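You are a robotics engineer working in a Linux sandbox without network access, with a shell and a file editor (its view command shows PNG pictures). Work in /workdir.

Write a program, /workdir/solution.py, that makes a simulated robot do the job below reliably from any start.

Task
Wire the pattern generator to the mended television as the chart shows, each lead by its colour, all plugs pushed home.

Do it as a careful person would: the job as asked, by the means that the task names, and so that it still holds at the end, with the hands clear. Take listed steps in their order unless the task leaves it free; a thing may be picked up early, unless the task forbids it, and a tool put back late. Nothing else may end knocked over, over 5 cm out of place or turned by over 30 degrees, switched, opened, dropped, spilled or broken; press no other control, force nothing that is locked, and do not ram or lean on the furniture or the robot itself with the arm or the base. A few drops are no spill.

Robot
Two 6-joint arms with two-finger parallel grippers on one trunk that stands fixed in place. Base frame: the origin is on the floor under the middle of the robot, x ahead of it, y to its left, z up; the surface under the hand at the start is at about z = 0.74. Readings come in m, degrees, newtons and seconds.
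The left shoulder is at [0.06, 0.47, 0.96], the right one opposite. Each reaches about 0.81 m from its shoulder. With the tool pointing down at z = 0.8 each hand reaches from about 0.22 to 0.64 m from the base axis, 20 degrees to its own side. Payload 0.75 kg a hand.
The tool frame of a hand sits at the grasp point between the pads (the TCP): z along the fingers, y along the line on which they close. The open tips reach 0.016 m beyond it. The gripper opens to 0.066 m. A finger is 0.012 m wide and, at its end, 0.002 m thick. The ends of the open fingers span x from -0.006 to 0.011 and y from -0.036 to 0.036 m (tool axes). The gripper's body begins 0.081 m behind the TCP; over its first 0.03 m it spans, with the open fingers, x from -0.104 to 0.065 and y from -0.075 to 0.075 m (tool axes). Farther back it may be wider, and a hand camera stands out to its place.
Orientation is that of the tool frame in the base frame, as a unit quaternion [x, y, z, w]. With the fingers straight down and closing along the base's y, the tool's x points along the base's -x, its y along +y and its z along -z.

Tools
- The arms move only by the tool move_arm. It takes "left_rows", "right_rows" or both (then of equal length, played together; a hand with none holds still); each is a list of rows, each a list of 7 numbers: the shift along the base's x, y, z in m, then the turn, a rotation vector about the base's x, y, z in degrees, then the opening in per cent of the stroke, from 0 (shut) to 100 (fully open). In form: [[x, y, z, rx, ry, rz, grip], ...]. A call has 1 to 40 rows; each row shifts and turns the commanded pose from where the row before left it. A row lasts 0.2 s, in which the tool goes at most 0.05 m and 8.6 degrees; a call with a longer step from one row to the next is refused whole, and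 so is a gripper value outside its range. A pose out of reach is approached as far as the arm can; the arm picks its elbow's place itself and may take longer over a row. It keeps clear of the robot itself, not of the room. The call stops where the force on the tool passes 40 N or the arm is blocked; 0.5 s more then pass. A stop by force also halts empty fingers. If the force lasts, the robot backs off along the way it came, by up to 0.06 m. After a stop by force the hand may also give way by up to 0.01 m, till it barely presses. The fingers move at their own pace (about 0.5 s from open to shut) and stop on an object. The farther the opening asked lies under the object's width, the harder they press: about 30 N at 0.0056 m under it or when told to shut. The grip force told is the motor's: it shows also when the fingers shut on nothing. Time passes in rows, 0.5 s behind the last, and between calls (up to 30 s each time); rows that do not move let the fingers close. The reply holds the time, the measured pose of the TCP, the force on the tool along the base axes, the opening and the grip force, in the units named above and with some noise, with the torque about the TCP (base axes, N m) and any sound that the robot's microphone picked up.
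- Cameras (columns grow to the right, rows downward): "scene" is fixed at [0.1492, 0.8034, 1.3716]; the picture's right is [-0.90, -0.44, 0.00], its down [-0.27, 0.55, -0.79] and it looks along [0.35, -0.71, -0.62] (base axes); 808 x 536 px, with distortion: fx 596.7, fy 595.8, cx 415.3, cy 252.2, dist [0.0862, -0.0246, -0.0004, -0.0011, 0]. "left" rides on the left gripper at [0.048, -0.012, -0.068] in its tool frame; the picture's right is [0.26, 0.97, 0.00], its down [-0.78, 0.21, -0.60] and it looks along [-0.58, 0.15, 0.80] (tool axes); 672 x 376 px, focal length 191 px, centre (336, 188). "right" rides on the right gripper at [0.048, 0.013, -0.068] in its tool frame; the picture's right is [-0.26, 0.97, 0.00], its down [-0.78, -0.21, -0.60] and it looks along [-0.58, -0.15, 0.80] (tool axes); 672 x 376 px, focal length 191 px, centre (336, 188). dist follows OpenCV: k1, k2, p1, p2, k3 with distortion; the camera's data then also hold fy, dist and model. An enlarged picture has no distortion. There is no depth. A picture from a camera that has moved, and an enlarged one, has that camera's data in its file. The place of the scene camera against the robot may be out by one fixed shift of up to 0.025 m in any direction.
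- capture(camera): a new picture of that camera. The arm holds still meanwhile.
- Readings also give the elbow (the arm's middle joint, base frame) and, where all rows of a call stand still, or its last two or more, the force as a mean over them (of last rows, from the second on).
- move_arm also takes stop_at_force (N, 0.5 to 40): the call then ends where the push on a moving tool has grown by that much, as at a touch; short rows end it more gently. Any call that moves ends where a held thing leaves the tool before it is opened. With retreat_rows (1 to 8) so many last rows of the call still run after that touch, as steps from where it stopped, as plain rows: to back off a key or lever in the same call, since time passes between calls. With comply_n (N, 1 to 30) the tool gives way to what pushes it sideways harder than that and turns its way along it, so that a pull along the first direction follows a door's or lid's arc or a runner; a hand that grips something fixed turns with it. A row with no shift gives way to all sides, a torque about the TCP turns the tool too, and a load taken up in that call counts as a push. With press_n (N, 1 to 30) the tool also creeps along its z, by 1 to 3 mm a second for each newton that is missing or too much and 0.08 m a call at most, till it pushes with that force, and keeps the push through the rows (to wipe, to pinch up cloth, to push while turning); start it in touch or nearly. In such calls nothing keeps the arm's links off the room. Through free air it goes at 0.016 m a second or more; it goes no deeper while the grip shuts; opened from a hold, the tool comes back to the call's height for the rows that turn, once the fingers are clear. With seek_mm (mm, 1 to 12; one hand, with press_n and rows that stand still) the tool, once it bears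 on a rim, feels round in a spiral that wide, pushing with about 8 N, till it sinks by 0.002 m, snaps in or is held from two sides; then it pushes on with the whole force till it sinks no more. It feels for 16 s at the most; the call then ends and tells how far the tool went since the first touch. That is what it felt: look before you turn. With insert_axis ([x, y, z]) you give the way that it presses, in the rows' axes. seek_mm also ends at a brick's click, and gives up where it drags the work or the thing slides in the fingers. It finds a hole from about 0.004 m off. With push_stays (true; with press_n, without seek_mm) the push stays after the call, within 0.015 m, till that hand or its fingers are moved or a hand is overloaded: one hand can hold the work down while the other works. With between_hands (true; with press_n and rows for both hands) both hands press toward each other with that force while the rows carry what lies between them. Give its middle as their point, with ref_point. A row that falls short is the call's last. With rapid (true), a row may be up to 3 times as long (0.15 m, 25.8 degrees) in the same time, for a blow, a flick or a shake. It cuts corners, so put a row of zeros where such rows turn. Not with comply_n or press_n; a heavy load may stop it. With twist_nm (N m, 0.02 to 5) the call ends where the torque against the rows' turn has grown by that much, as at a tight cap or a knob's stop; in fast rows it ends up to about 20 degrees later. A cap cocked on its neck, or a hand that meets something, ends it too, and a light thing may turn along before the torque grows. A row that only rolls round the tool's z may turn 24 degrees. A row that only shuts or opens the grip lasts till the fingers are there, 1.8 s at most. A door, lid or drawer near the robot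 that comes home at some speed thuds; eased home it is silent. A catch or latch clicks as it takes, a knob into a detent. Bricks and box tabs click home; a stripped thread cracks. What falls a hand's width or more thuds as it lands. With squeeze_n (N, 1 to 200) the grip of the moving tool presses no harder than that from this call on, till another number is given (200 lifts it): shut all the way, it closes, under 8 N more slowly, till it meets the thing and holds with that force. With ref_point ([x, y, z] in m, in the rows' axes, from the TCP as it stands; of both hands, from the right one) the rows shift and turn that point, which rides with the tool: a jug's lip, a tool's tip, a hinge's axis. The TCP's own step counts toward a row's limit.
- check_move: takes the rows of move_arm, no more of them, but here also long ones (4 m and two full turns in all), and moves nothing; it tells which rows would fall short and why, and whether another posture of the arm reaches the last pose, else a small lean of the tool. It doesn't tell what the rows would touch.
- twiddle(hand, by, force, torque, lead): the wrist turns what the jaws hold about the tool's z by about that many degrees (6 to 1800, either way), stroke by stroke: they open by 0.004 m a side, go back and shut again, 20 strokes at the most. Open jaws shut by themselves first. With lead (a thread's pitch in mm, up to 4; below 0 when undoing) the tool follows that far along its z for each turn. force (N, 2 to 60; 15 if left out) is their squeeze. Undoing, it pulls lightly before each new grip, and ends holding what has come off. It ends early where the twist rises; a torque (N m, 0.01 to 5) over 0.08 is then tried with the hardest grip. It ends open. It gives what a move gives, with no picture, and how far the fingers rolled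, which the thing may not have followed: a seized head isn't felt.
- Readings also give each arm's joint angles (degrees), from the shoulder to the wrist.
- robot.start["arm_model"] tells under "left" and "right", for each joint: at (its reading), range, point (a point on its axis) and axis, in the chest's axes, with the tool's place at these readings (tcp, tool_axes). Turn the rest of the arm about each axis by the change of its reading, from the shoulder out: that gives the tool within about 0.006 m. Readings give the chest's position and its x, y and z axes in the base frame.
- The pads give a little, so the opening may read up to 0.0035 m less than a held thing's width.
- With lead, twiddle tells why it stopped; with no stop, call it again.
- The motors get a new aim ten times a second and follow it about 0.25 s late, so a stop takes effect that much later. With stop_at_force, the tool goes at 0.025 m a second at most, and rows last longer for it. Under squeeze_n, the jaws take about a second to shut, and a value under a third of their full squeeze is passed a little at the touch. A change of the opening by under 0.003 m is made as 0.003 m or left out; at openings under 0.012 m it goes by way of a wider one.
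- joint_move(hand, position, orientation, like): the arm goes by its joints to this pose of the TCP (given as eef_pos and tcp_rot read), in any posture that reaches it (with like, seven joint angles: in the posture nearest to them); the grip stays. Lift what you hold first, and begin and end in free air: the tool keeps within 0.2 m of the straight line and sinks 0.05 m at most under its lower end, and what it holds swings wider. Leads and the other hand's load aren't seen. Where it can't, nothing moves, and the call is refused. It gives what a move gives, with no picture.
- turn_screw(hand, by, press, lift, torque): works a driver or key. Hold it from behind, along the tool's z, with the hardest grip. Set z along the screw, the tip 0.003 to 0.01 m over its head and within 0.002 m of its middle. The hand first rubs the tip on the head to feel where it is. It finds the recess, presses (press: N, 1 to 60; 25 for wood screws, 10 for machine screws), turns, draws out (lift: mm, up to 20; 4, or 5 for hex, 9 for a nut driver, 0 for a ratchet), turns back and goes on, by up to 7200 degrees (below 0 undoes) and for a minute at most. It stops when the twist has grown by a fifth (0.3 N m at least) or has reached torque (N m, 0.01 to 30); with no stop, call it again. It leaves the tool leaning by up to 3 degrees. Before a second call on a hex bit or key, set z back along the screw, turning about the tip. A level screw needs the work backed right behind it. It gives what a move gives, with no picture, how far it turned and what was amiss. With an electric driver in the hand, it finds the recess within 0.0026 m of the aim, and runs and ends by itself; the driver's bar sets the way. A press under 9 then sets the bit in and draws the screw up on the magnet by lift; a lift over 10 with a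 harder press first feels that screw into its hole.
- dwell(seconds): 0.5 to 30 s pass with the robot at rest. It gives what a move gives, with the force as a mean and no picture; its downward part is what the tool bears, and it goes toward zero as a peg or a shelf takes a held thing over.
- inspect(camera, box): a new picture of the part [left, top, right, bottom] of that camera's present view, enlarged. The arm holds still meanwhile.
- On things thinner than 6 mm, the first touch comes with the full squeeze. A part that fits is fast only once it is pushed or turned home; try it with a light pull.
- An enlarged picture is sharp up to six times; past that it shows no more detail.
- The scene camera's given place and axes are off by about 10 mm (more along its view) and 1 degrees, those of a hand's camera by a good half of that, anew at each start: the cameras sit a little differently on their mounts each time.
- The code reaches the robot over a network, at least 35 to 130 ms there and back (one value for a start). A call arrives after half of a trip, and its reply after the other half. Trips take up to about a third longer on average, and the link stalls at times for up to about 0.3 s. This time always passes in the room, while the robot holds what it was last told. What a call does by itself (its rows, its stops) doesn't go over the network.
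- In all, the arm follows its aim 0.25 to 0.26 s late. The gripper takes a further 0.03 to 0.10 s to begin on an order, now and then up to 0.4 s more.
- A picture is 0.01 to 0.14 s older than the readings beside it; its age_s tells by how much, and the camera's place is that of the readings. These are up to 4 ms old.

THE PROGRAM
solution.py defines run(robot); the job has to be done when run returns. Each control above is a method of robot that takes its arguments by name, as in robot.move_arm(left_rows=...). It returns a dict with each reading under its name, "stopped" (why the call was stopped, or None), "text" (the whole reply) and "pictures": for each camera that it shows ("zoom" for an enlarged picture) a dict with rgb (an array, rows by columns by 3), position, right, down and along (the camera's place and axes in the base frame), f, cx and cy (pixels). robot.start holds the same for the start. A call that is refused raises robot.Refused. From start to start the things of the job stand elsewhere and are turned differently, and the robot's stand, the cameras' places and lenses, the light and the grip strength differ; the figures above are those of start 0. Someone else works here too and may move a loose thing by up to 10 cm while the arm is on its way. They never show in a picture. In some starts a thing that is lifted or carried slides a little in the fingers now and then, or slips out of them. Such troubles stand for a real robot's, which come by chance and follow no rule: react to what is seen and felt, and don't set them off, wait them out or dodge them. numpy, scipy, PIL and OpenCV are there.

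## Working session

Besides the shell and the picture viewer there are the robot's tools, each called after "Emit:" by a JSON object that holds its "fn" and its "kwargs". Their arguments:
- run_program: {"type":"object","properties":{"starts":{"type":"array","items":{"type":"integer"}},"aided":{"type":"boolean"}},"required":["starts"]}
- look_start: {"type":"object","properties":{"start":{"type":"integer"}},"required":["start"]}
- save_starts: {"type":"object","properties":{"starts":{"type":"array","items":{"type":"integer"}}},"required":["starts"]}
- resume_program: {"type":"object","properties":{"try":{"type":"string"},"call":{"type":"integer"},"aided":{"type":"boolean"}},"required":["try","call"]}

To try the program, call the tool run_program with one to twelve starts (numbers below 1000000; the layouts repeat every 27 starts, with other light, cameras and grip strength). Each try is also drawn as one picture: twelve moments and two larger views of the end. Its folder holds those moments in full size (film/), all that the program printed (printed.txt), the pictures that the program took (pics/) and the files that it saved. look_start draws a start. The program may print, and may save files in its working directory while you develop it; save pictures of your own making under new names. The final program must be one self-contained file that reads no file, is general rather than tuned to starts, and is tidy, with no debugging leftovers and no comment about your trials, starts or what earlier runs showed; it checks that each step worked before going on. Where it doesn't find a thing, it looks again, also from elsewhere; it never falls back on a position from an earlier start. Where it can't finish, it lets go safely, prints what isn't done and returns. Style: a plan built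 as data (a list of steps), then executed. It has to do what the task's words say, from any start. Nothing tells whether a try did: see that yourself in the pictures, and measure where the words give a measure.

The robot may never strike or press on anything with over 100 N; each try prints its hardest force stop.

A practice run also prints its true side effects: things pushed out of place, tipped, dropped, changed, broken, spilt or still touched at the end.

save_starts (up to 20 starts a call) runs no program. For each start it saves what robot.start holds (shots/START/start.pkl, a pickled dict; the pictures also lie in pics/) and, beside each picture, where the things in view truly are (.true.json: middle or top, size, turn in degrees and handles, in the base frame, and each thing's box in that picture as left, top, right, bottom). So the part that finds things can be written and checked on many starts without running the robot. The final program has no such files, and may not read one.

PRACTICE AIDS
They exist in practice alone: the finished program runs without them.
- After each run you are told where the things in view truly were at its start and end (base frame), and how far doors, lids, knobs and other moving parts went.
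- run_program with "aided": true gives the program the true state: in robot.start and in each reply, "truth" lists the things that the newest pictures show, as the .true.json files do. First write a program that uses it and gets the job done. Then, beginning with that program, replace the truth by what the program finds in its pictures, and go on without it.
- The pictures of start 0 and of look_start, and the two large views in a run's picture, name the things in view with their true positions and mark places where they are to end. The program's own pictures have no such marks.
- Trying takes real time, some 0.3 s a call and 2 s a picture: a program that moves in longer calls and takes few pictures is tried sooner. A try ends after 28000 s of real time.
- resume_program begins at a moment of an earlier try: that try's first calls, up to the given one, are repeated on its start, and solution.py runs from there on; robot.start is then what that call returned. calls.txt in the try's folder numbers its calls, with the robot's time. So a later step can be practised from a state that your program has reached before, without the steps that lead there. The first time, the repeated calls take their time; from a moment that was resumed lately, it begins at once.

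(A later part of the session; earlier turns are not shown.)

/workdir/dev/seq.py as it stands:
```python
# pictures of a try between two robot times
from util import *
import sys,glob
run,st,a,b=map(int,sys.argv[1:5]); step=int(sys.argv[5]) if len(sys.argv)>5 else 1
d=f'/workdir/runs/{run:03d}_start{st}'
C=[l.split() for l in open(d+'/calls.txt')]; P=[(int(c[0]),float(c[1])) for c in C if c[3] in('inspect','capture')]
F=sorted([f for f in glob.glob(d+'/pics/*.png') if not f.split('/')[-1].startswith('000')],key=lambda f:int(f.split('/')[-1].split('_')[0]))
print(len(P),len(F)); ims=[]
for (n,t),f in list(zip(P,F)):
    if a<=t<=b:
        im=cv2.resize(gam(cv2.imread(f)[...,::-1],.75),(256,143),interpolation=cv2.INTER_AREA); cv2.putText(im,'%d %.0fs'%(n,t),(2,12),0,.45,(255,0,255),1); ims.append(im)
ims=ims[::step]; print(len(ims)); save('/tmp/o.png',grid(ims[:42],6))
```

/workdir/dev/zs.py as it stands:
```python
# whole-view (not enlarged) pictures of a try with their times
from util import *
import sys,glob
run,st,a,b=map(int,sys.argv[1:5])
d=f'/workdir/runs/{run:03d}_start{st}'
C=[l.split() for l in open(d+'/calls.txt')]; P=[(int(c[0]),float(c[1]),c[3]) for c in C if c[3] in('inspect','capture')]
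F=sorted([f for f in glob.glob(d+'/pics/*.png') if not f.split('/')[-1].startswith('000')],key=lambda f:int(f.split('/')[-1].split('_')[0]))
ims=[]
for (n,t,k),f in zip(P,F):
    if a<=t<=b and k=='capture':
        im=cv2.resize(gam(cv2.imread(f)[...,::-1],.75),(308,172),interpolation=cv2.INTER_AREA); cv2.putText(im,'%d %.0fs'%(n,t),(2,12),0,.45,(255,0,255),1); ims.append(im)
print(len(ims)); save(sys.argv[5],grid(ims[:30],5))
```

View /tmp/a.png

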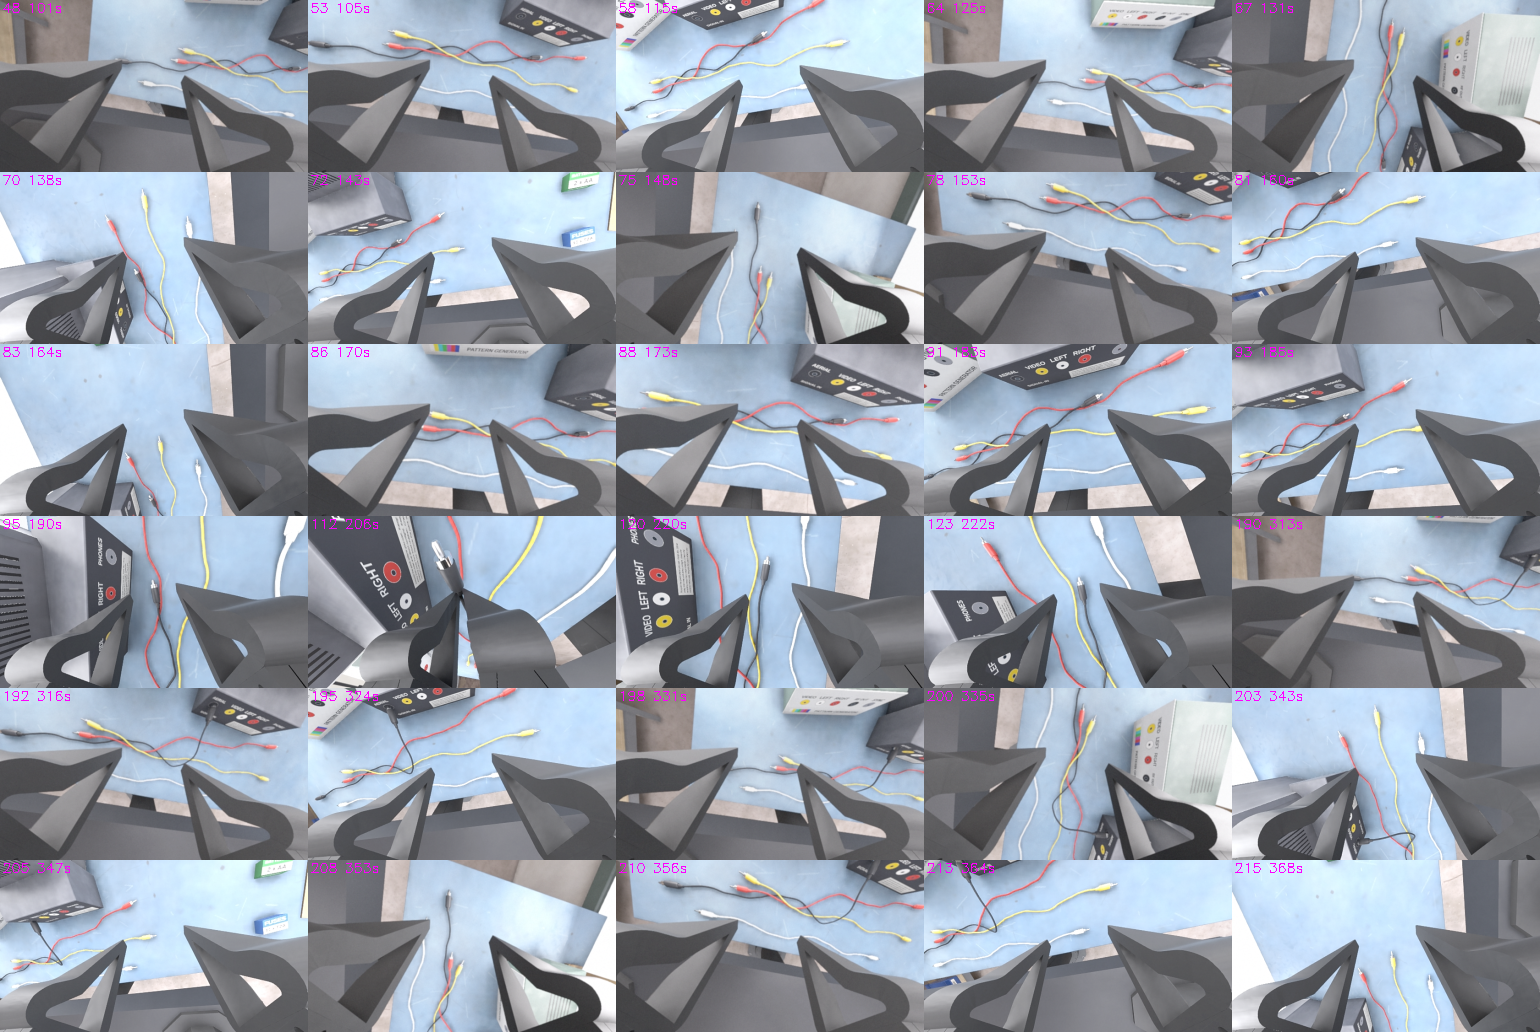

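View /tmp/b.png

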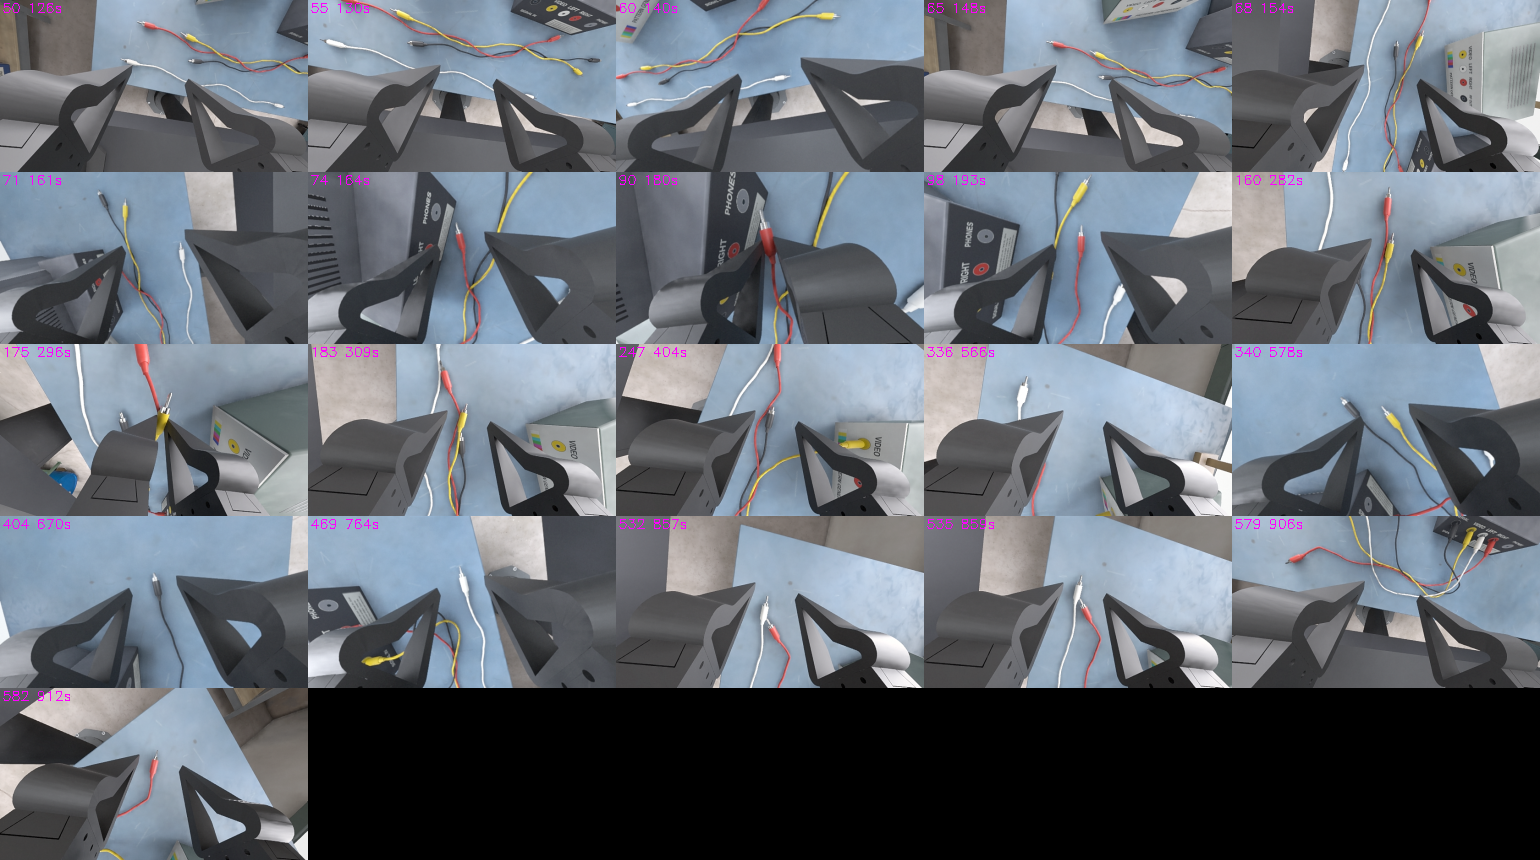

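```bash
cd /workdir/dev && python zs.py 46 80 369 1232 /tmp/a.png; python seq.py 46 80 100 190; cp /tmp/o.png /tmp/b.png; cat v_plug.py
```

```text
26
235 235
27
# ---------------------------------------------------------------- plugs

class Shape:
    """A plug, turned about its x axis, which points the way it goes in. The origin is its tip.

    Each part is given as (distance of its rear end from the tip, radius), in mm.
    """

    def __init__(self, pin, collar, body, chamfer, relief):
        self.parts = np.array([pin, collar, body, chamfer, *relief]) / 1000
        self.pin, self.radius, self.length = self.parts[0, 0], self.parts[2, 1], self.parts[-1, 0]
        self.middle = (self.parts[1, 0] + self.parts[2, 0]) / 2
        (p, rp), (c, rc), (b, rb), (e, re), (a, ra), (z, rz) = self.parts
        sides = [((rp + 0.0005, rp), (p - 0.002, rp), 10), ((p + 0.0005, rc), (c - 0.001, rc), 4),
                 ((c + 0.0005, rb), (b - 0.0005, rb), 22), ((b + 0.0002, rb), (e, re), 4),
                 ((a + 0.001, ra), (z - 0.0005, rz), 8)]
        self.sides = joined([segment(*side) for side in sides])

    def outline(self, T):
        """Points and tangents of the outline that a camera sees, of the plug at T in its axes."""
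        eye = inv(T)[:3, 3]
        away = np.linalg.norm(eye[1:])
        ahead, up = np.array([1.0, 0, 0]), unit(eye * [0, 1, 1])
        side = np.cross(up, ahead)
        (back, radius), slope = self.sides[0].T, -self.sides[1][:, 1] / self.sides[1][:, 0]
        lean = np.clip((radius + slope * (eye[0] + back)) / away, -0.9, 0.9)[:, None]
        parts = []
        for s in (-1, 1):
            spoke = up * lean + s * side * np.sqrt(1 - lean ** 2)
            parts.append((radius[:, None] * spoke - back[:, None] * ahead, unit(ahead + slope[:, None] * spoke)))
        (p, rp), (c, rc), (_, rb) = self.parts[:3]
        for back, radius, count in ((c, rb if eye[0] < -c else rc, 12), (p, rc, 8), (*self.parts[-1], 4)):
            angle = np.linspace(-1.1, 1.1, count)[:, None]
            spoke = up * np.cos(angle) + side * np.sin(angle)
            parts.append((radius * spoke - back * ahead, np.cross(spoke, ahead)))
        angle, nose = np.linspace(-1, 1, 7)[:, None], unit(np.cross(side, eye))
        nose *= np.sign(nose[0])
        parts.append((rp * (nose * np.cos(angle) + side * np.sin(angle) - ahead),
                      side * np.cos(angle) - nose * np.sin(angle)))
        points, tangents = joined(parts)
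        return apply(T, points), tangents @ T[:3, :3].T

    def placed(self, guess, change):
        """The guess shifted (three numbers) and turned about y and z at the body's middle."""
        centre = frame(origin=(-self.middle, 0, 0))
        return nudge(guess @ centre, np.r_[change[:3], 0, change[3:]]) @ inv(centre)

    def fit(self, view, guess, spread, tries, face=None):
        """The plug's pose in the camera's axes, and the share of its outline that is met.

        The outline is first laid over the picture at each of the tries, changes of the guess.
        What lies behind the face of a panel isn't looked for.
        """
        def visible(points):
            return view.visible(points) & (True if face is None else apply(inv(face), points)[:, 0] < -0.0003)

        middle = guess @ frame(origin=(-self.middle, 0, 0))
        per_mm = 0.001 * view.f / np.linalg.norm(middle[:3, 3])
        points, tangents = self.outline(guess)
        turns = Rotation.from_rotvec(np.c_[np.zeros(len(tries)), tries[:, 3:]]).as_matrix().transpose(0, 2, 1)
        pixels, normals = outline_in(view, apply(middle, apply(inv(middle), points) @ turns + tries[:, None, :3]),
                                     tangents @ middle[:3, :3] @ turns @ middle[:3, :3].T)
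        strength = view.edge_strength(pixels, normals, blur=round(max(1.0, 0.45 * per_mm), 1))
        score = (strength * view.sample(view.free(), pixels)).mean(1)
        reaches = np.maximum(np.array([1.2, 0.9, 0.6, 0.5, 0.4, 0.3]) * per_mm, 2)
        faintest, best = max(0.45, 2.2 * view.grain()), (guess, 0.0)
        for rank in range(8):
            k = score.argmax()
            for first in (0, 2):
                x, met = fit_outline([view], lambda x: self.outline(self.placed(guess, x)), tries[k],
                                     lambda x: x / spread, reaches[first:], visible, faintest)
                quality = np.nansum(met) / max(np.isfinite(met).sum(), 0.5 * met.size)
                best = (self.placed(guess, x), quality) if quality > best[1] else best
            if rank and best[1] > 0.85:
                break
            score[np.abs(((pixels - pixels[k]) * normals[k]).sum(-1)).mean(1) < 0.6 * per_mm] = -1
        return best

    def fit_lying(self, view, guess, either_way=False):
        """Fit a plug that lies on the table, searching more widely as long as the fit is poor."""
        spread = np.array([0.01, 0.01, 0.005, 0.05, 0.3])
        near = grid_of(np.arange(-6, 6.1, 2) / 1000, np.arange(-3, 3.1, 1) / 1000, [-0.003, 0, 0.004], [0],
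                       np.radians(np.arange(-8, 9, 4)))
        wide = grid_of(np.arange(-9, 9.1, 3) / 1000, np.arange(-7, 7.1, 1) / 1000, [-0.003, 0.002], [0],
                       np.radians(np.arange(-28, 29, 3.5)))
        best = guess, 0.0
        for tries in (near, wide):
            for pose in [guess, self.reversed(guess)][:1 + either_way]:
                best = max(best, self.fit(view, pose, spread, tries), key=lambda fit: fit[1])
            if best[1] > 0.8:
                return best
        return max(best, self.fit(view, best[0], spread, near), key=lambda fit: fit[1])

    def is_coloured(self, view, T, colour):
        """Whether the body of the plug at T, in the camera's axes, has this colour."""
        up = unit(inv(T)[:3, 3] * [0, 1, 1])
        back, angle = grid_of(np.linspace(*self.parts[1:3, 0], 14)[1:-1], np.linspace(-0.6, 0.6, 5)).T[..., None]
        skin = self.radius * (up * np.cos(angle) + np.cross(up, [1, 0, 0]) * np.sin(angle)) - back * [1, 0, 0]
        red, green, blue = np.median(view.sample(view.image, view.project(apply(T, skin))), 0) + 6
        if red > 1.5 * green:
            return colour == "red"
        if red > 1.35 * blue:
            return colour == "yellow"
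        return colour == "white" and green > 105 or colour == "black" and green < 165

    def centre(self, pose):
        return apply(pose, (-self.middle, 0, 0))

    def lying(self, pose, pitch=0.0):
        """The plug laid level, or nose down by so much, with its body's middle where the pose has it."""
        axes = rot("z", heading_of(pose)) @ rot("y", pitch)
        return frame(axes, self.centre(pose)) @ frame(origin=(self.middle, 0, 0))

    def propped(self, pose, eye, pitch):
        """The plug that stands on its tip, with its body's middle seen where the pose has it."""
        ray = eye - self.centre(pose)
        rise = TABLE + 0.002 + self.middle * np.sin(np.radians(pitch)) - self.centre(pose)[2]
        return moved_by(self.lying(pose, pitch), ray * rise / ray[2])

    def reversed(self, pose):
        return pose @ frame(rot("z", 180), (-2 * self.middle, 0, 0))

    def balls(self, pose):
        """Balls that cover the plug at this pose."""
        backs = np.linspace(0.004, self.length - 0.004, 6)
        radii = np.where(backs < self.pin - 0.004, 0.004, self.radius)
        return np.c_[apply(pose, np.outer(backs, [-1, 0, 0])), radii]


PHONO = Shape((14, 1.55), (20, 5.25), (44.3, 6.25), (48, 4.1), [(48, 3.7), (56, 2.9)])
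COAX = Shape((9.3, 2.4), (15.4, 5.75), (39.7, 6.77), (43.1, 5.1), [(43.1, 3.72), (51.8, 2.8)])
CORD = Shape(*[(0, 2.2)] * 4, [(0, 2.2)] * 2)
SHAPES = {"yellow": PHONO, "white": PHONO, "red": PHONO, "black": COAX}


def ramp(value, low, high):
    return np.clip((value - low) / (high - low), 0, 1)


class TableMap:
    """A view laid flat on the table, a pixel to the millimetre, and sorted by the leads' colours.

    All leads are warmer in colour than the table, also beyond the tint that bright ones cast on it.
    """

    def __init__(self, view, camera, middle, half, boxes):
        self.corner = np.array([middle[0] - half[0], middle[1] - half[1]])
        shape = (round(2000 * half[1]), round(2000 * half[0]))
        plane = np.array([[0.001, 0, self.corner[0]], [0, 0.001, self.corner[1]],
                          [0, 0, TABLE + 0.006], [0, 0, 1]])
        distance = np.linalg.norm(camera[:3, 3] - [middle[0], middle[1], TABLE])
        smooth = cv2.GaussianBlur(view.image, (0, 0), max(0.3, 0.0005 * view.f / distance))
        image, self.seen = view.flat((inv(camera) @ plane)[:3], shape, smooth)
        self.seen *= self._unhidden(camera[:3, 3], boxes, shape)
        self.image = image  #D
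        red, green, blue = cv2.split(np.log(image + 6))
        warm, leafy, light = red - blue, green - (red + blue) / 2, (red + green + blue) / 3
        usable = self.seen > 0
        cool = np.percentile(warm[usable], 30) if usable.any() else 0.0
        cloth = usable & (np.abs(warm - cool) < 0.11)
        warm, leafy = warm - cool, leafy - (np.median(leafy[cloth]) if cloth.any() else 0.0)
        plain = 1 - ramp(warm, 0.6, 0.9)
        ground_red, ground = self._ground(red, cloth), self._ground(light, cloth)
        headroom = np.clip((np.log(261) - ground_red) / 0.5, 0.3, 1)
        grey = cv2.GaussianBlur(warm, (0, 0), 0.6) - self._ground(warm, cloth)
        self.colours = {
            "yellow": ramp(warm, 0.5, 0.9) * ramp(leafy, 0.1, 0.25),
            "red": ramp(warm, 0.45, 0.8) * ramp(-leafy, 0.12, 0.28),
            "white": plain * ramp((red - ground_red) / headroom, 0.16, 0.36) * ramp(warm, 0.0, 0.12),
            "black": plain * np.maximum(ramp(ground - light, 0.0, 0.15) * ramp(grey, 0.05, 0.13),
                                        ramp(ground - light, 0.4, 0.7) * ramp(grey, -0.05, 0.04))}
        tint = cv2.GaussianBlur(self.colours["yellow"] + self.colours["red"], (0, 0), 5)
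        tint *= 0.45 * (1 - ramp(ground - light, 0.15, 0.3))
        self.covered = ramp(cv2.GaussianBlur(warm, (0, 0), 0.6) - tint, 0.1, 0.18)

    def _unhidden(self, eye, boxes, shape):
        clear = np.ones(shape, np.uint8)
        for pose, low, high in boxes:
            corners = apply(pose, grid_of(*zip(low, high)))
            corners[:, 2] = np.clip(corners[:, 2], TABLE, eye[2] - 0.02)
            shadow = eye + (corners - eye) * ((TABLE + 0.006 - eye[2]) / (corners[:, 2:] - eye[2]))
            cv2.fillConvexPoly(clear, cv2.convexHull(self.pixels(shadow).astype(np.int32)), 0)
        return clear

    @staticmethod
    def _ground(channel, cloth):
        """The bare table's level round each pixel."""
        small, weight = channel[::4, ::4], cloth[::4, ::4].astype(np.float32) + 1e-4
        kept = weight
        for _ in range(3):
            level = cv2.GaussianBlur(small * kept, (0, 0), 3.5) / cv2.GaussianBlur(kept, (0, 0), 3.5)
            kept = weight / (1 + ((small - level) / 0.1) ** 4) + 1e-6
        return cv2.resize(level, channel.shape[::-1])

    def pixels(self, points):
        return (points[..., :2] - self.corner) * 1000

    def at(self, layer, points):
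        """A layer's values at these points; nought outside the map."""
        pixels = self.pixels(points)
        return View.sample(layer, pixels) * np.all((pixels > 0) & (pixels < layer.shape[::-1]), -1)

    def _without(self, pose, front, rear, half):
        mask = np.ones(self.seen.shape, np.uint8)
        corners = self.pixels(apply(pose, grid_of([front, rear], [-half, half], [0])))
        return cv2.fillConvexPoly(mask, cv2.convexHull(np.round(8 * corners).astype(np.int32)), 0, shift=3)

    def clutter(self, colour, pose, shadows=False):
        """A map of the leads and plugs without this plug; with shadows it errs on the safe side."""
        shape = SHAPES[colour]
        beside = (self._without(pose, 0.002 - shape.pin, -0.047, shape.radius + 0.0018)
                  * self._without(pose, 0.003, -shape.length - 0.004, 0.005))
        covered = np.maximum(self.covered, self.colours["black"] * shadows)
        return cv2.GaussianBlur(covered * beside * self.seen, (0, 0), 0.6)

    def paint(self, colour, pose, backs, across):
        """How much of this colour there is behind the pose: a row for each of the backs."""
        points = apply(pose, grid_of(-np.array(backs), across, [0]))
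        return self.at(self.colours[colour] * self.seen, points).reshape(len(backs), -1)

    def crossings(self, colour, pose):
        """The distances from a plug's tip at which other leads lie over it."""
        shape, backs = SHAPES[colour], np.arange(-0.004, 0.064, 0.001)
        side, metal = shape.radius + 0.0035, backs < shape.parts[1, 0] + 0.002
        near = np.abs(backs[:, None] - backs) < np.where(metal, 0.006, 0.02)[:, None]
        crossed = np.zeros(len(backs), bool)
        for other in SHAPES.keys() - {colour}:
            beside = (near @ (self.paint(other, pose, backs, [-side, side]) > 0.6)).all(1)
            crossed |= beside & (self.paint(other, pose, backs, [-0.002, 0, 0.002]).mean(1) > 0.6)
        return backs[crossed]

    def cord(self, colour, pose, count):
        """Poses along a cord from this one on, every 5 mm as far as it can be followed, and a map of other leads."""
        paint = cv2.GaussianBlur(self.colours[colour] * self.seen, (0, 0), 0.8)
        others = np.maximum(self.covered, self.colours["black"]) * self.seen
        shifts, bends = grid_of(np.arange(-8, 8.1) / 1000, np.arange(-35, 36, 5)).T
        steps = np.array([frame(rot("z", bend), (0, shift, 0)) for shift, bend in zip(shifts, bends)])
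        probes = np.array([(-back, 0, 0, 1) for back in (0.005, 0.009, 0.013, 0.017, 0.021)]).T
        poses, missed = [], 0
        while len(poses) < count and missed < 8:
            met = self.at(paint, (pose @ steps @ probes).transpose(0, 2, 1)) @ [0.35, 0.3, 0.15, 0.1, 0.1]
            best = (met - 0.003 * np.abs(bends) - (50 if poses and not missed else 20) * np.abs(shifts)).argmax()
            pose = pose @ steps[best] @ frame(origin=(-0.005, 0, 0))
            pose[2, 3] = TABLE + CORD.radius
            poses.append(pose)
            others *= self._without(pose, 0.004, -0.004, 0.0042)
            missed = missed + 1 if met[best] < 0.4 else 0
        return poses, cv2.GaussianBlur(others, (0, 0), 0.6)

    def shows_cord(self, colour, pose):
        return self.paint(colour, pose, [-0.006, -0.003, 0, 0.003, 0.006], [0]).min() > 0.5

    def plugs(self, colour):
        """Likely plugs of this colour, as (score, pose), best first."""
        paint, shape = self.colours[colour] * self.seen, SHAPES[colour]
        core = cv2.GaussianBlur(paint, (0, 0), 3)
        rows, cols = np.nonzero(((core > 0.62) & (cv2.blur(paint, (37, 37)) < 0.6))[::2, ::2])
        keep = np.argsort(-core[2 * rows, 2 * cols])[:1200]
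        spots = 2.0 * np.c_[cols[keep], rows[keep]]
        if not len(spots):
            return []
        sharp, wide = cv2.GaussianBlur(paint, (0, 0), 0.8), cv2.dilate(paint, np.ones((7, 7)))
        doubt = np.maximum(sharp, 0.3 * (1 - self.seen))
        headings = np.radians(np.arange(0, 360, 10))
        axes = np.array([[[np.cos(a), np.sin(a)], [-np.sin(a), np.cos(a)]] for a in headings])
        score = 0
        for image, weight, along, across in (
                (sharp, 0.8, (-11, -6, 0, 6, 11), (-4, 0, 4)), (doubt, -0.8, (-10, 0, 10), (-11, -9, 9, 11)),
                (doubt, -0.3, (-24, -20, 22, 27), (-7, 7)), (sharp, 0.1, (-22, -18), (0,)),
                (wide, 0.2, (-42, -37, -32), (0,)), (wide, -0.2, (38, 43), (0,)),
                (sharp, -0.1 * (colour != "white"), (15, 17), (-2, 2))):
            probes = spots[:, None, None] + grid_of(along, across) @ axes
            score = score + weight * View.sample(image, probes).mean(-1)
        found = []
        while score.max() > 0.45 and len(found) < 4:
            spot, way = np.unravel_index(score.argmax(), score.shape)
            centre = frame(rot("z", np.degrees(headings[way])),
                           np.r_[self.corner + spots[spot] / 1000, TABLE + shape.radius])
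            found.append((score.max(), centre @ frame(origin=(shape.middle, 0, 0))))
            score[np.linalg.norm(spots - spots[spot], axis=1) < 24] = 0
        return found
```

View /tmp/a.png

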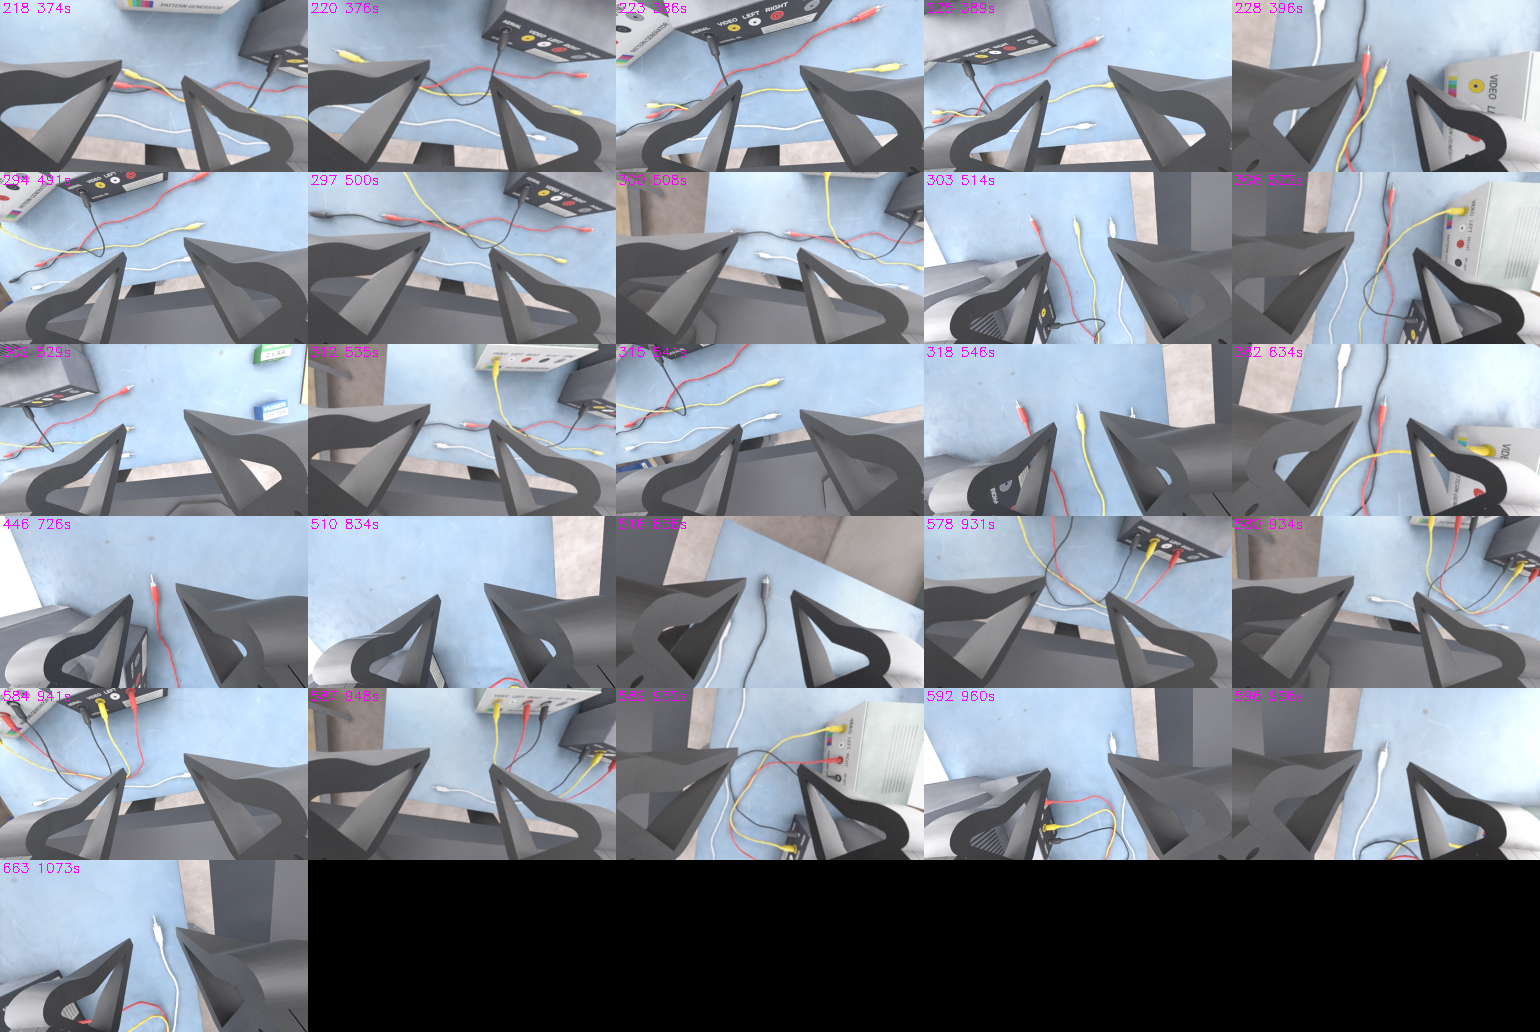

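View /tmp/b.png

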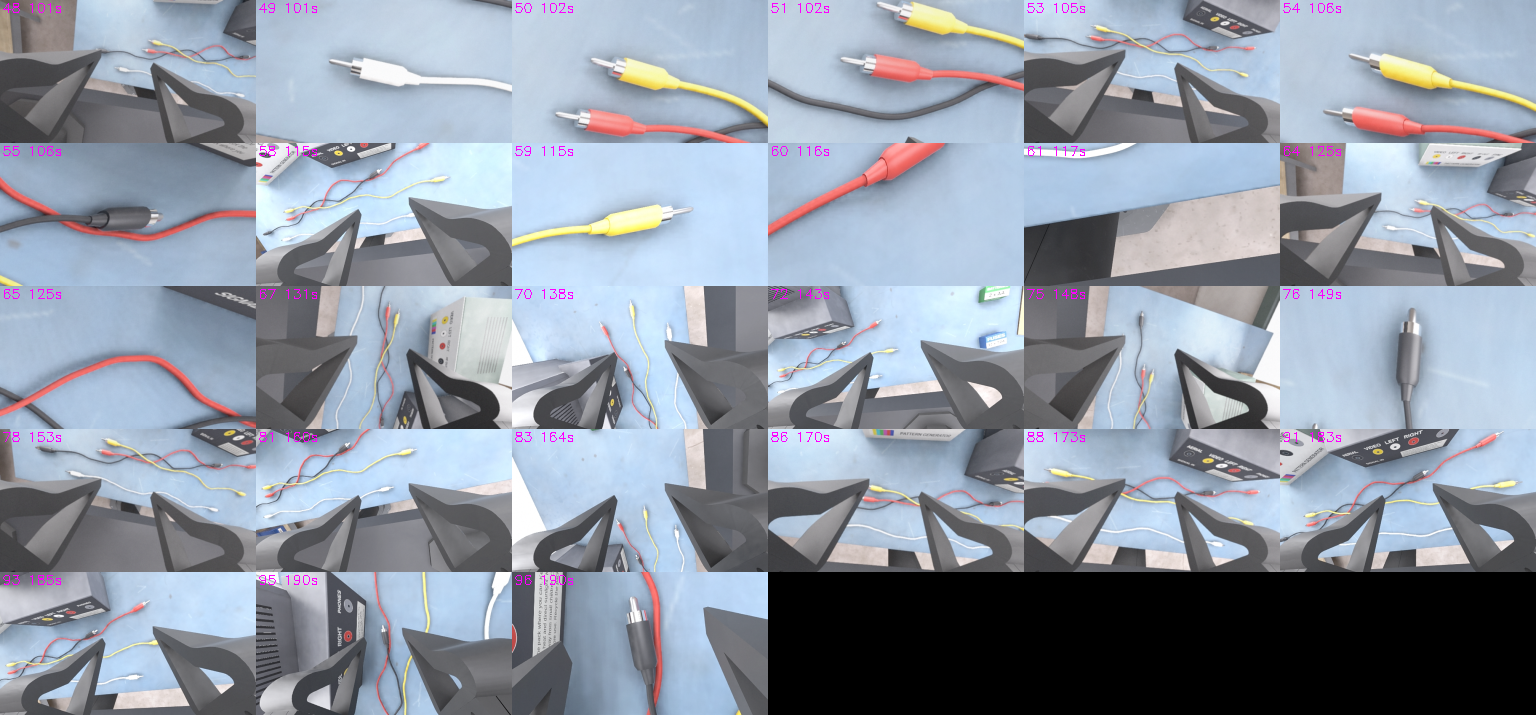

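```bash
cd /workdir/dev && cat mk.sh rec.py ld.py; for f in e1[0-9].py; do echo "--- $f"; head -20 $f; done; cat t_det.py; cat t_col.py; cat replay.py
```

```text
#!/bin/bash
cd /workdir/dev
P="head.py v_core.py v_panel.py v_hand.py v_arm.py v_bench.py v_plug.py v_job.py v_run.py"
(for f in $P "$@" rec.py; do cat $f; echo; echo; done) > ../solution.py
python -c "import ast;ast.parse(open('../solution.py').read())"

import pickle as _pickle, traceback as _tb, time as _time
class _Rec:
    def __init__(s,r): s.r=r; s.start=r.start; s.Refused=r.Refused; s.n=0
    def __getattr__(s,name):
        f=getattr(s.r,name)
        def g(**k):
            r=f(**k); s.n+=1
            q=dict(r); q['pictures']={c:{a:(cv2.imencode('.png',b,[cv2.IMWRITE_PNG_COMPRESSION,1])[1] if a=='rgb' else b) for a,b in p.items()} for c,p in (r.get('pictures') or {}).items()}
            DEV.append(('call',(s.n,name,k,q))); return r
        return g
_run=run
def run(robot):
    DEV.append(('start',robot.start))
    t=_time.process_time()
    try: _run(_Rec(robot))
    except Exception: print(_tb.format_exc()[-900:])
    finally:
        print('cpu',round(_time.process_time()-t))
        _pickle.dump(DEV,open('log.pkl','wb'))
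from util import *
import os
def load(*names):
    g={}
    for n in ('head',)+names:
        exec(compile(open(f'/workdir/dev/{n}.py').read(),n+'.py','exec'),g)
    return g
--- e10.py
def run(robot):
    b=Job(robot); rng=np.random.default_rng(3)
    held=squared(inv(Hold(PHONO,30,0,0.034).frame)); res={}
    for h in b.hands.values(): b.park(h)
    for h,ys in ((b.hands['left'],(0.22,0.1,0.0)),(b.hands['right'],(-0.2,-0.08))):
        h.opening=0.012
        for y in ys:
          for name,kw in (('g.3',dict(gain=.3)),('g.5',dict(gain=.5)),('g.75',dict(gain=.75)),('g.5p3',dict(gain=.5,parts=3)),('g.5r0',dict(gain=.5,rest=0,spin=.2))):
           for rep in range(2):
            S=standing(0.45+rng.uniform(-.01,.01),y+rng.uniform(-.02,.02),rng.uniform(-12,12))@frame(origin=(0,0,0.075))
            def goal(d,up=0): return S@frame(origin=(d,0,up))@inv(held)
            def tip(): return apply(inv(S)@h.pose,held[:3,3])
            b.go(h,goal(-0.06,0.04)); h.slide(goal(-0.04,0.015),0.015); h.slide(goal(-0.028,0.002),0.01)
            tr=[tip()]
            h.creep(goal(-0.021),held[:3,3],S[:3,0],gain=1,spin=.8); tr.append(tip())
            while tip()[0]<0.003 and len(tr)<14:
                h.creep(goal(tip()[0]+0.003),held[:3,3],S[:3,0],**kw); tr.append(tip())
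            tr=np.array(tr); dev_log('tr',h.side,name,y,tr,gap(goal(0),h.pose))
            res.setdefault(name,[]).append(tr[-3:,1:])
        b.park(h)
--- e11.py
AMP=1.4; GAIN=1.0
def run(robot):
    b=restore(robot)
    hand=[h for h in b.hands.values() if h.opening==0][0]
    s=[s for s in b.sockets if s.filled and not s.home][0]
    shape=SHAPES[s.colour]; R=s.pose[:3,:3]; axis=R[:,0]
    held=inv(reaching((0.0005-shape.length,0,0),0,30)@frame(origin=(0,0,0.0065-TIP_Z)))
    point=apply(held,(-shape.length,0,0)); p0=apply(hand.pose,point); T0=hand.pose
    hand.heard=''
    np.set_printoptions(precision=1,suppress=True)
    print('strain',np.degrees(hand.strain)*10,'lag',np.degrees(hand.lag)*10,'depth',s.depth)
    trim=np.zeros(6)
    for F in (4,7,10,12,14,16,18,20,22,25,28):
        J=hand.jacobian(point)[:3]; load=(F*axis)@J/STIFFNESS
        lead=np.linalg.norm(hand.jacobian(np.zeros(3))[:3]@load)
        if lead>0.062: break
        start=hand.q+hand.lag+hand.strain
        back=hand.step_toward(T0,point,axis,0,1,0.5); trim+=GAIN*back
        mid=hand.q+back+trim+load
        aims=[start+(mid-start)*k for k in(.5,1)]+[mid+PLAY*AMP*k*np.array([0,np.cos(a),np.sin(a),0,0,0]) for a,k in zip(np.radians(np.arange(0,720,60)),[1]*9+[.8,.6,.4])]+[mid]
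--- e12.py
def run(robot):
    b=restore(robot)
    hand=[h for h in b.hands.values() if h.opening==0][0]
    s=[s for s in b.sockets if s.filled and not s.home][0]
    shape=SHAPES[s.colour]; R=s.pose[:3,:3]; axis=R[:,0]
    held=inv(reaching((0.0005-shape.length,0,0),0,30)@frame(origin=(0,0,0.0065-TIP_Z)))
    point=apply(held,(-shape.length,0,0)); p0=apply(hand.pose,point); T0=hand.pose
    hand.heard=''
    np.set_printoptions(precision=1,suppress=True)
    trim=np.zeros(6)
    extra={}
    def send(rows):
        rows=[[*map(float,row),0] for row in rows]
        r=robot.move_arm(**{hand.side+'_rows':rows},**extra); hand.note(r); hand.heard+=str(r.get('heard') or '')
        if r['stopped'] or extra: print(r['stopped'],'|',r['text'][:r['text'].find('t: ')],[l for l in r['text'].split('\n') if not l.startswith(('left','right_j','right_el','chest'))],r['right_joint angles'])
        return r
    hand.send=send
    for F in (4,8,12,16,22,28,34):
        J=hand.jacobian(point)[:3]; load=(F*axis)@J/STIFFNESS
        L=hand.jacobian(np.zeros(3))[:3]@load; lead=np.linalg.norm(L)
--- e13.py
AMP=1.4; GAIN=1.0
def run(robot):
    b=restore(robot)
    hand=[h for h in b.hands.values() if h.opening==0][0]
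    s=[s for s in b.sockets if s.filled and not s.home][0]
    shape=SHAPES[s.colour]; R=s.pose[:3,:3]; axis=R[:,0]
    held=inv(reaching((0.0005-shape.length,0,0),0,30)@frame(origin=(0,0,0.0065-TIP_Z)))
    point=apply(held,(-shape.length,0,0)); p0=apply(hand.pose,point); T0=hand.pose
    hand.heard=''
    np.set_printoptions(precision=1,suppress=True)
    print('strain',np.degrees(hand.strain)*10,'lag',np.degrees(hand.lag)*10,'depth',s.depth)
    trim=np.zeros(6)
    for F in (4,8,12,16,18,20,22,24,26,28,30):
        J=hand.jacobian(point)[:3]; load=(F*axis)@J/STIFFNESS
        lead=np.linalg.norm(hand.jacobian(np.zeros(3))[:3]@load)
        if lead>0.062: break
        start=hand.q+hand.lag+hand.strain
        back=hand.step_toward(T0,point,axis,0,1,0.5); trim+=GAIN*back
        mid=hand.q+back+trim+load
        aims=[start+(mid-start)*k for k in(.5,1)]+[mid+PLAY*AMP*k*np.array([0,np.cos(a),np.sin(a),0,0,0]) for a,k in zip(np.radians(np.arange(0,720,60)),[1]*9+[.8,.6,.4])]+[mid]
--- e14.py
AMP=1.2; GAIN=1.0
def run(robot):
    b=restore(robot)
    hand=[h for h in b.hands.values() if h.opening==0][0]
    s=[s for s in b.sockets if s.filled and not s.home][0]
    shape=SHAPES[s.colour]; R=s.pose[:3,:3]; axis=R[:,0]
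    held=inv(reaching((0.0005-shape.length,0,0),0,30)@frame(origin=(0,0,0.0065-TIP_Z)))
    point=apply(held,(-shape.length,0,0)); p0=apply(hand.pose,point); T0=hand.pose
    hand.heard=''
    np.set_printoptions(precision=1,suppress=True)
    print('strain',np.degrees(hand.strain)*10,'lag',np.degrees(hand.lag)*10,'depth',s.depth)
    trim=np.zeros(6)
    for F in (4,8,12,16,18,20,22,24,26,28,30):
        J=hand.jacobian(point)[:3]; W=0.6*max(0,F-12); load=(F*axis-W*UP)@J/STIFFNESS
        lead=np.linalg.norm(hand.jacobian(np.zeros(3))[:3]@load)
        if lead>0.062: break
        start=hand.q+hand.lag+hand.strain
        back=hand.step_toward(T0 if W==0 else moved_by(T0,UP*(apply(hand.pose,point)-p0)[2]),point,axis,0,1,0.5); trim+=GAIN*back
        mid=hand.q+back+trim+load
        aims=[start+(mid-start)*k for k in(.5,1)]+[mid+PLAY*AMP*k*np.array([0,np.cos(a),np.sin(a),0,0,0]) for a,k in zip(np.radians(np.arange(0,720,60)),[1]*9+[.8,.6,.4])]+[mid]
--- e15.py
SIDE=4.0
def run(robot):
    b=restore(robot)
    hand=[h for h in b.hands.values() if h.opening==0][0]
    s=[s for s in b.sockets if s.filled and not s.home][0]
    shape=SHAPES[s.colour]; R=s.pose[:3,:3]; axis=R[:,0]
    held=inv(reaching((0.0005-shape.length,0,0),0,30)@frame(origin=(0,0,0.0065-TIP_Z)))
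    point=apply(held,(-shape.length,0,0)); p0=apply(hand.pose,point); T0=hand.pose
    hand.heard=''
    np.set_printoptions(precision=1,suppress=True)
    trim=np.zeros(6)
    for n,F in enumerate((5,10,13,13,13,15,15,15,17,17,17,19,19,21)):
        J=hand.jacobian(point)[:3]; load=(F*axis)@J/STIFFNESS
        start=hand.q+hand.lag+hand.strain
        back=hand.step_toward(T0,point,axis,0,1,0.5); trim+=0.7*back
        mid=hand.q+back+trim+load
        aims=[start+(mid-start)*k for k in(.5,1)]
        ph=np.radians(np.arange(0,1080,45)); amp=np.minimum(1,np.minimum(np.arange(1,25)/2,np.arange(24,0,-1)/5))
        for a,k in zip(ph,amp):
            f=SIDE*(n>1)*k*(np.cos(a)*R[:,2]+np.sin(a*(2/3 if n%2 else 1))*R[:,1]); d=f@J/STIFFNESS
--- e16.py
def run(robot):
    b=restore(robot)
    hand=[h for h in b.hands.values() if h.opening==0][0]
    s=[s for s in b.sockets if s.filled and not s.home][0]
    shape=SHAPES[s.colour]; R=s.pose[:3,:3]
    held=inv(reaching((0.0005-shape.length,0,0),0,30)@frame(origin=(0,0,0.0065-TIP_Z)))
    point=apply(held,(-shape.length,0,0)); p0=apply(hand.pose,point); T0=hand.pose
    hand.heard=''
    np.set_printoptions(precision=1,suppress=True)
    print(s,s.depth)
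    for F,made in hand.work_in(point,R,21):
        print(F,(apply(hand.pose,point)-p0)@R*1e3,np.degrees(gap(T0,hand.pose)[3:])@R,(hand.force@R).round(),hand.heard)
        if snapped(hand) or made>0.012: break
    hand.relax()
    print((apply(hand.pose,point)-p0)@R*1e3)
--- e17.py
def run(robot):
    b=restore(robot)
    for s in b.sockets: s.setbacks=min(s.setbacks,1)
    for k in range(3):
        steps=[s for s in wiring(b) if s.action!=b.verify][:2]
        print([s.aim for s in steps])
        failed=execute(robot,steps)
        if not failed: break
        failed.subject.setbacks+=1
--- e18.py
def run(robot):
    job=restore(robot)
    for s in job.sockets: s.setbacks=min(s.setbacks,2)
    while failed := execute(robot, wiring(job)):
        failed.subject.setbacks += 1
    print([str(socket) for socket in job.sockets if not socket.home])
--- e19.py
def run(robot):
    job=restore(robot)
    s=[s for s in job.sockets if s.filled and not s.home]
    for x in s:
        job.check(x); job.take_out(x)
    execute(robot,[Step(f"connect {x}",job.connect,x) for x in s],tries=2)
    print([(str(x),x.home,x.depth) for x in s])
from sv import *
globals().update(load('v_core','v_panel','v_hand','v_arm','v_bench','v_plug'))
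import time,sys
bad=[];TP=[];FP=[]
for st in map(int,sys.argv[2:]):
    S,dev=surveys(int(sys.argv[1]),st);T=truth(st)
    D=[Device(n,'') for n in dev]
    for d in D: d.pose=dev[d.name]
    boxes=[ROBOT_BASE]+[b for d in D for b in d.boxes()]
    t0=time.time();hit={}
    for i,(sd,p,C,M,w) in enumerate(S):
        v=View(p);v.visible=past_fingers(M,w)
        m=TableMap(v,C,(.42,C[1,3]),(.25,.3),boxes)
        for col in SHAPES:
            for sc,P in m.plugs(col):
                c=apply(P,(-.028,0,0));ts=sorted(T[col+' plug'],key=lambda t:-t['centre'][1])
                d=[np.linalg.norm(c[:2]-t['centre'][:2]) for t in ts];k=int(np.argmin(d))
                ok=d[k]<.025 and P[1,0]*(1 if k==0 else -1)>0
                (TP if ok else FP).append(sc)
                if ok: hit[col,k]=max(hit.get((col,k),0),sc)
                if not ok or sc<.7:
                    u=m.pixels(c);im=cv2.getRectSubPix(m.image.astype(np.uint8),(120,120),tuple(map(float,u)));im=cv2.resize(im,None,fx=1.5,fy=1.5)
                    cv2.putText(im,f'{st} {col[0]} {sc:.2f} {"ok" if ok else "rev" if d[k]<.025 else "FP"} {heading_of(P):.0f}',(2,12),0,.42,(0,255,0));bad.append(im)
    print(st,len(hit),np.round(sorted(hit.values()),2),round(time.time()-t0,1))
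print(len(TP),len(FP),np.round(sorted(FP)[::-1][:20],2))
save('/tmp/a.png',grid(bad[:48],8))
from ld import *
import glob,re,pickle
g=load('v_core','v_panel','v_hand','v_arm','v_bench','v_plug'); globals().update(g)
def body(view,shape,T):
    eye=inv(T)[:3,3]; up=unit(eye*[0,1,1]); side=np.cross(up,[1,0,0])
    b,a=grid_of(np.linspace(shape.parts[1,0]+.002,shape.parts[2,0]-.002,12),np.linspace(-.6,.6,5)).T
    P=apply(T,np.outer(b,[-1,0,0])+shape.radius*(np.outer(np.cos(a),up)+np.outer(np.sin(a),side)))
    px=view.project(P); ok=view.inside(px)
    return view.sample(view.image,px)[ok]
out=[]
for d in sorted(glob.glob('/workdir/runs/03[18]_*'))+sorted(glob.glob('/workdir/runs/040_*')):
    run,st=map(int,re.findall(r'(\d+)_start(\d+)',d)[0]); pend=None
    for k,v in log(run,st):
        if k=='call':
            n=v[0]
            if v[3]['pictures']: pic=list(v[3]['pictures'].values())[0]; fits=[]
        elif k=='note':
            who=None
            if v[0]=='plugfit': fits.append(v)
            if v[0]=='clutter': who,col='confirm',v[1]
            if v[0]=='hold': cur=v[1].split()[1]
            if v[0]=='measure' or v[0]=='taken' and v[3] is not None: who,col='hand',cur
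            if v[0]=='say' and v[1]=='check' and v[2]>.6: who,col='check',None
            if who:
                f=max(fits,key=lambda f:f[3]); p=dict(pic); p['rgb']=cv2.imdecode(p['rgb'],cv2.IMREAD_UNCHANGED)
                s=body(View(p),SHAPES[f[1]],f[2])
                out.append((run,st,n,who,col or ('black' if f[1]=='black' else '?'),np.median(s,0)))
pickle.dump(out,open('cols.pkl','wb'))
from util import *
import glob
class End(BaseException): pass
class Fake:
    class Refused(Exception): pass
    def __init__(s,L,stop=10**9):
        s.start=[v for k,v in L if k=='start'][0]; s.calls=[v for k,v in L if k=='call']; s.i=0; s.stop=stop
    def __getattr__(s,name):
        def f(**k):
            if s.i>=min(len(s.calls),s.stop): raise End
            n,nm,kk,r=s.calls[s.i]
            if nm!=name: print('DIVERGED at',n,nm,name); raise End
            s.i+=1; return r
        return f
def replay(run,st,stop=10**9,src=None,hook=None):
    d=glob.glob(f'/workdir/runs/{run:03d}_start{st}')[0]
    g={};exec(compile(open(src or d+'/solution.py').read(),'sol','exec'),g)
    keep={}
    for c in('Bench','Job'):
        if c in g:
            def wrap(cls,old):
                def init(s,*a,**k): keep['b']=s; old(s,*a,**k)
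                cls.__init__=init
            wrap(g[c],g[c].__init__)
    if hook: hook(g)
    try: g['_run'](Fake(dlog(run,st),stop))
    except End: pass
    return g,keep['b']
def truth(st):
    T={}
    for f in glob.glob(f'/workdir/shots/{st%27}/pics/*.true.json'):
        J=json.load(open(f))
        for t in (J if isinstance(J,list) else J['things']):
            if not any(np.allclose(t['centre'],u['centre'],atol=.003) for u in T.get(t['name'],[])): T.setdefault(t['name'],[]).append(t)
    return T
```

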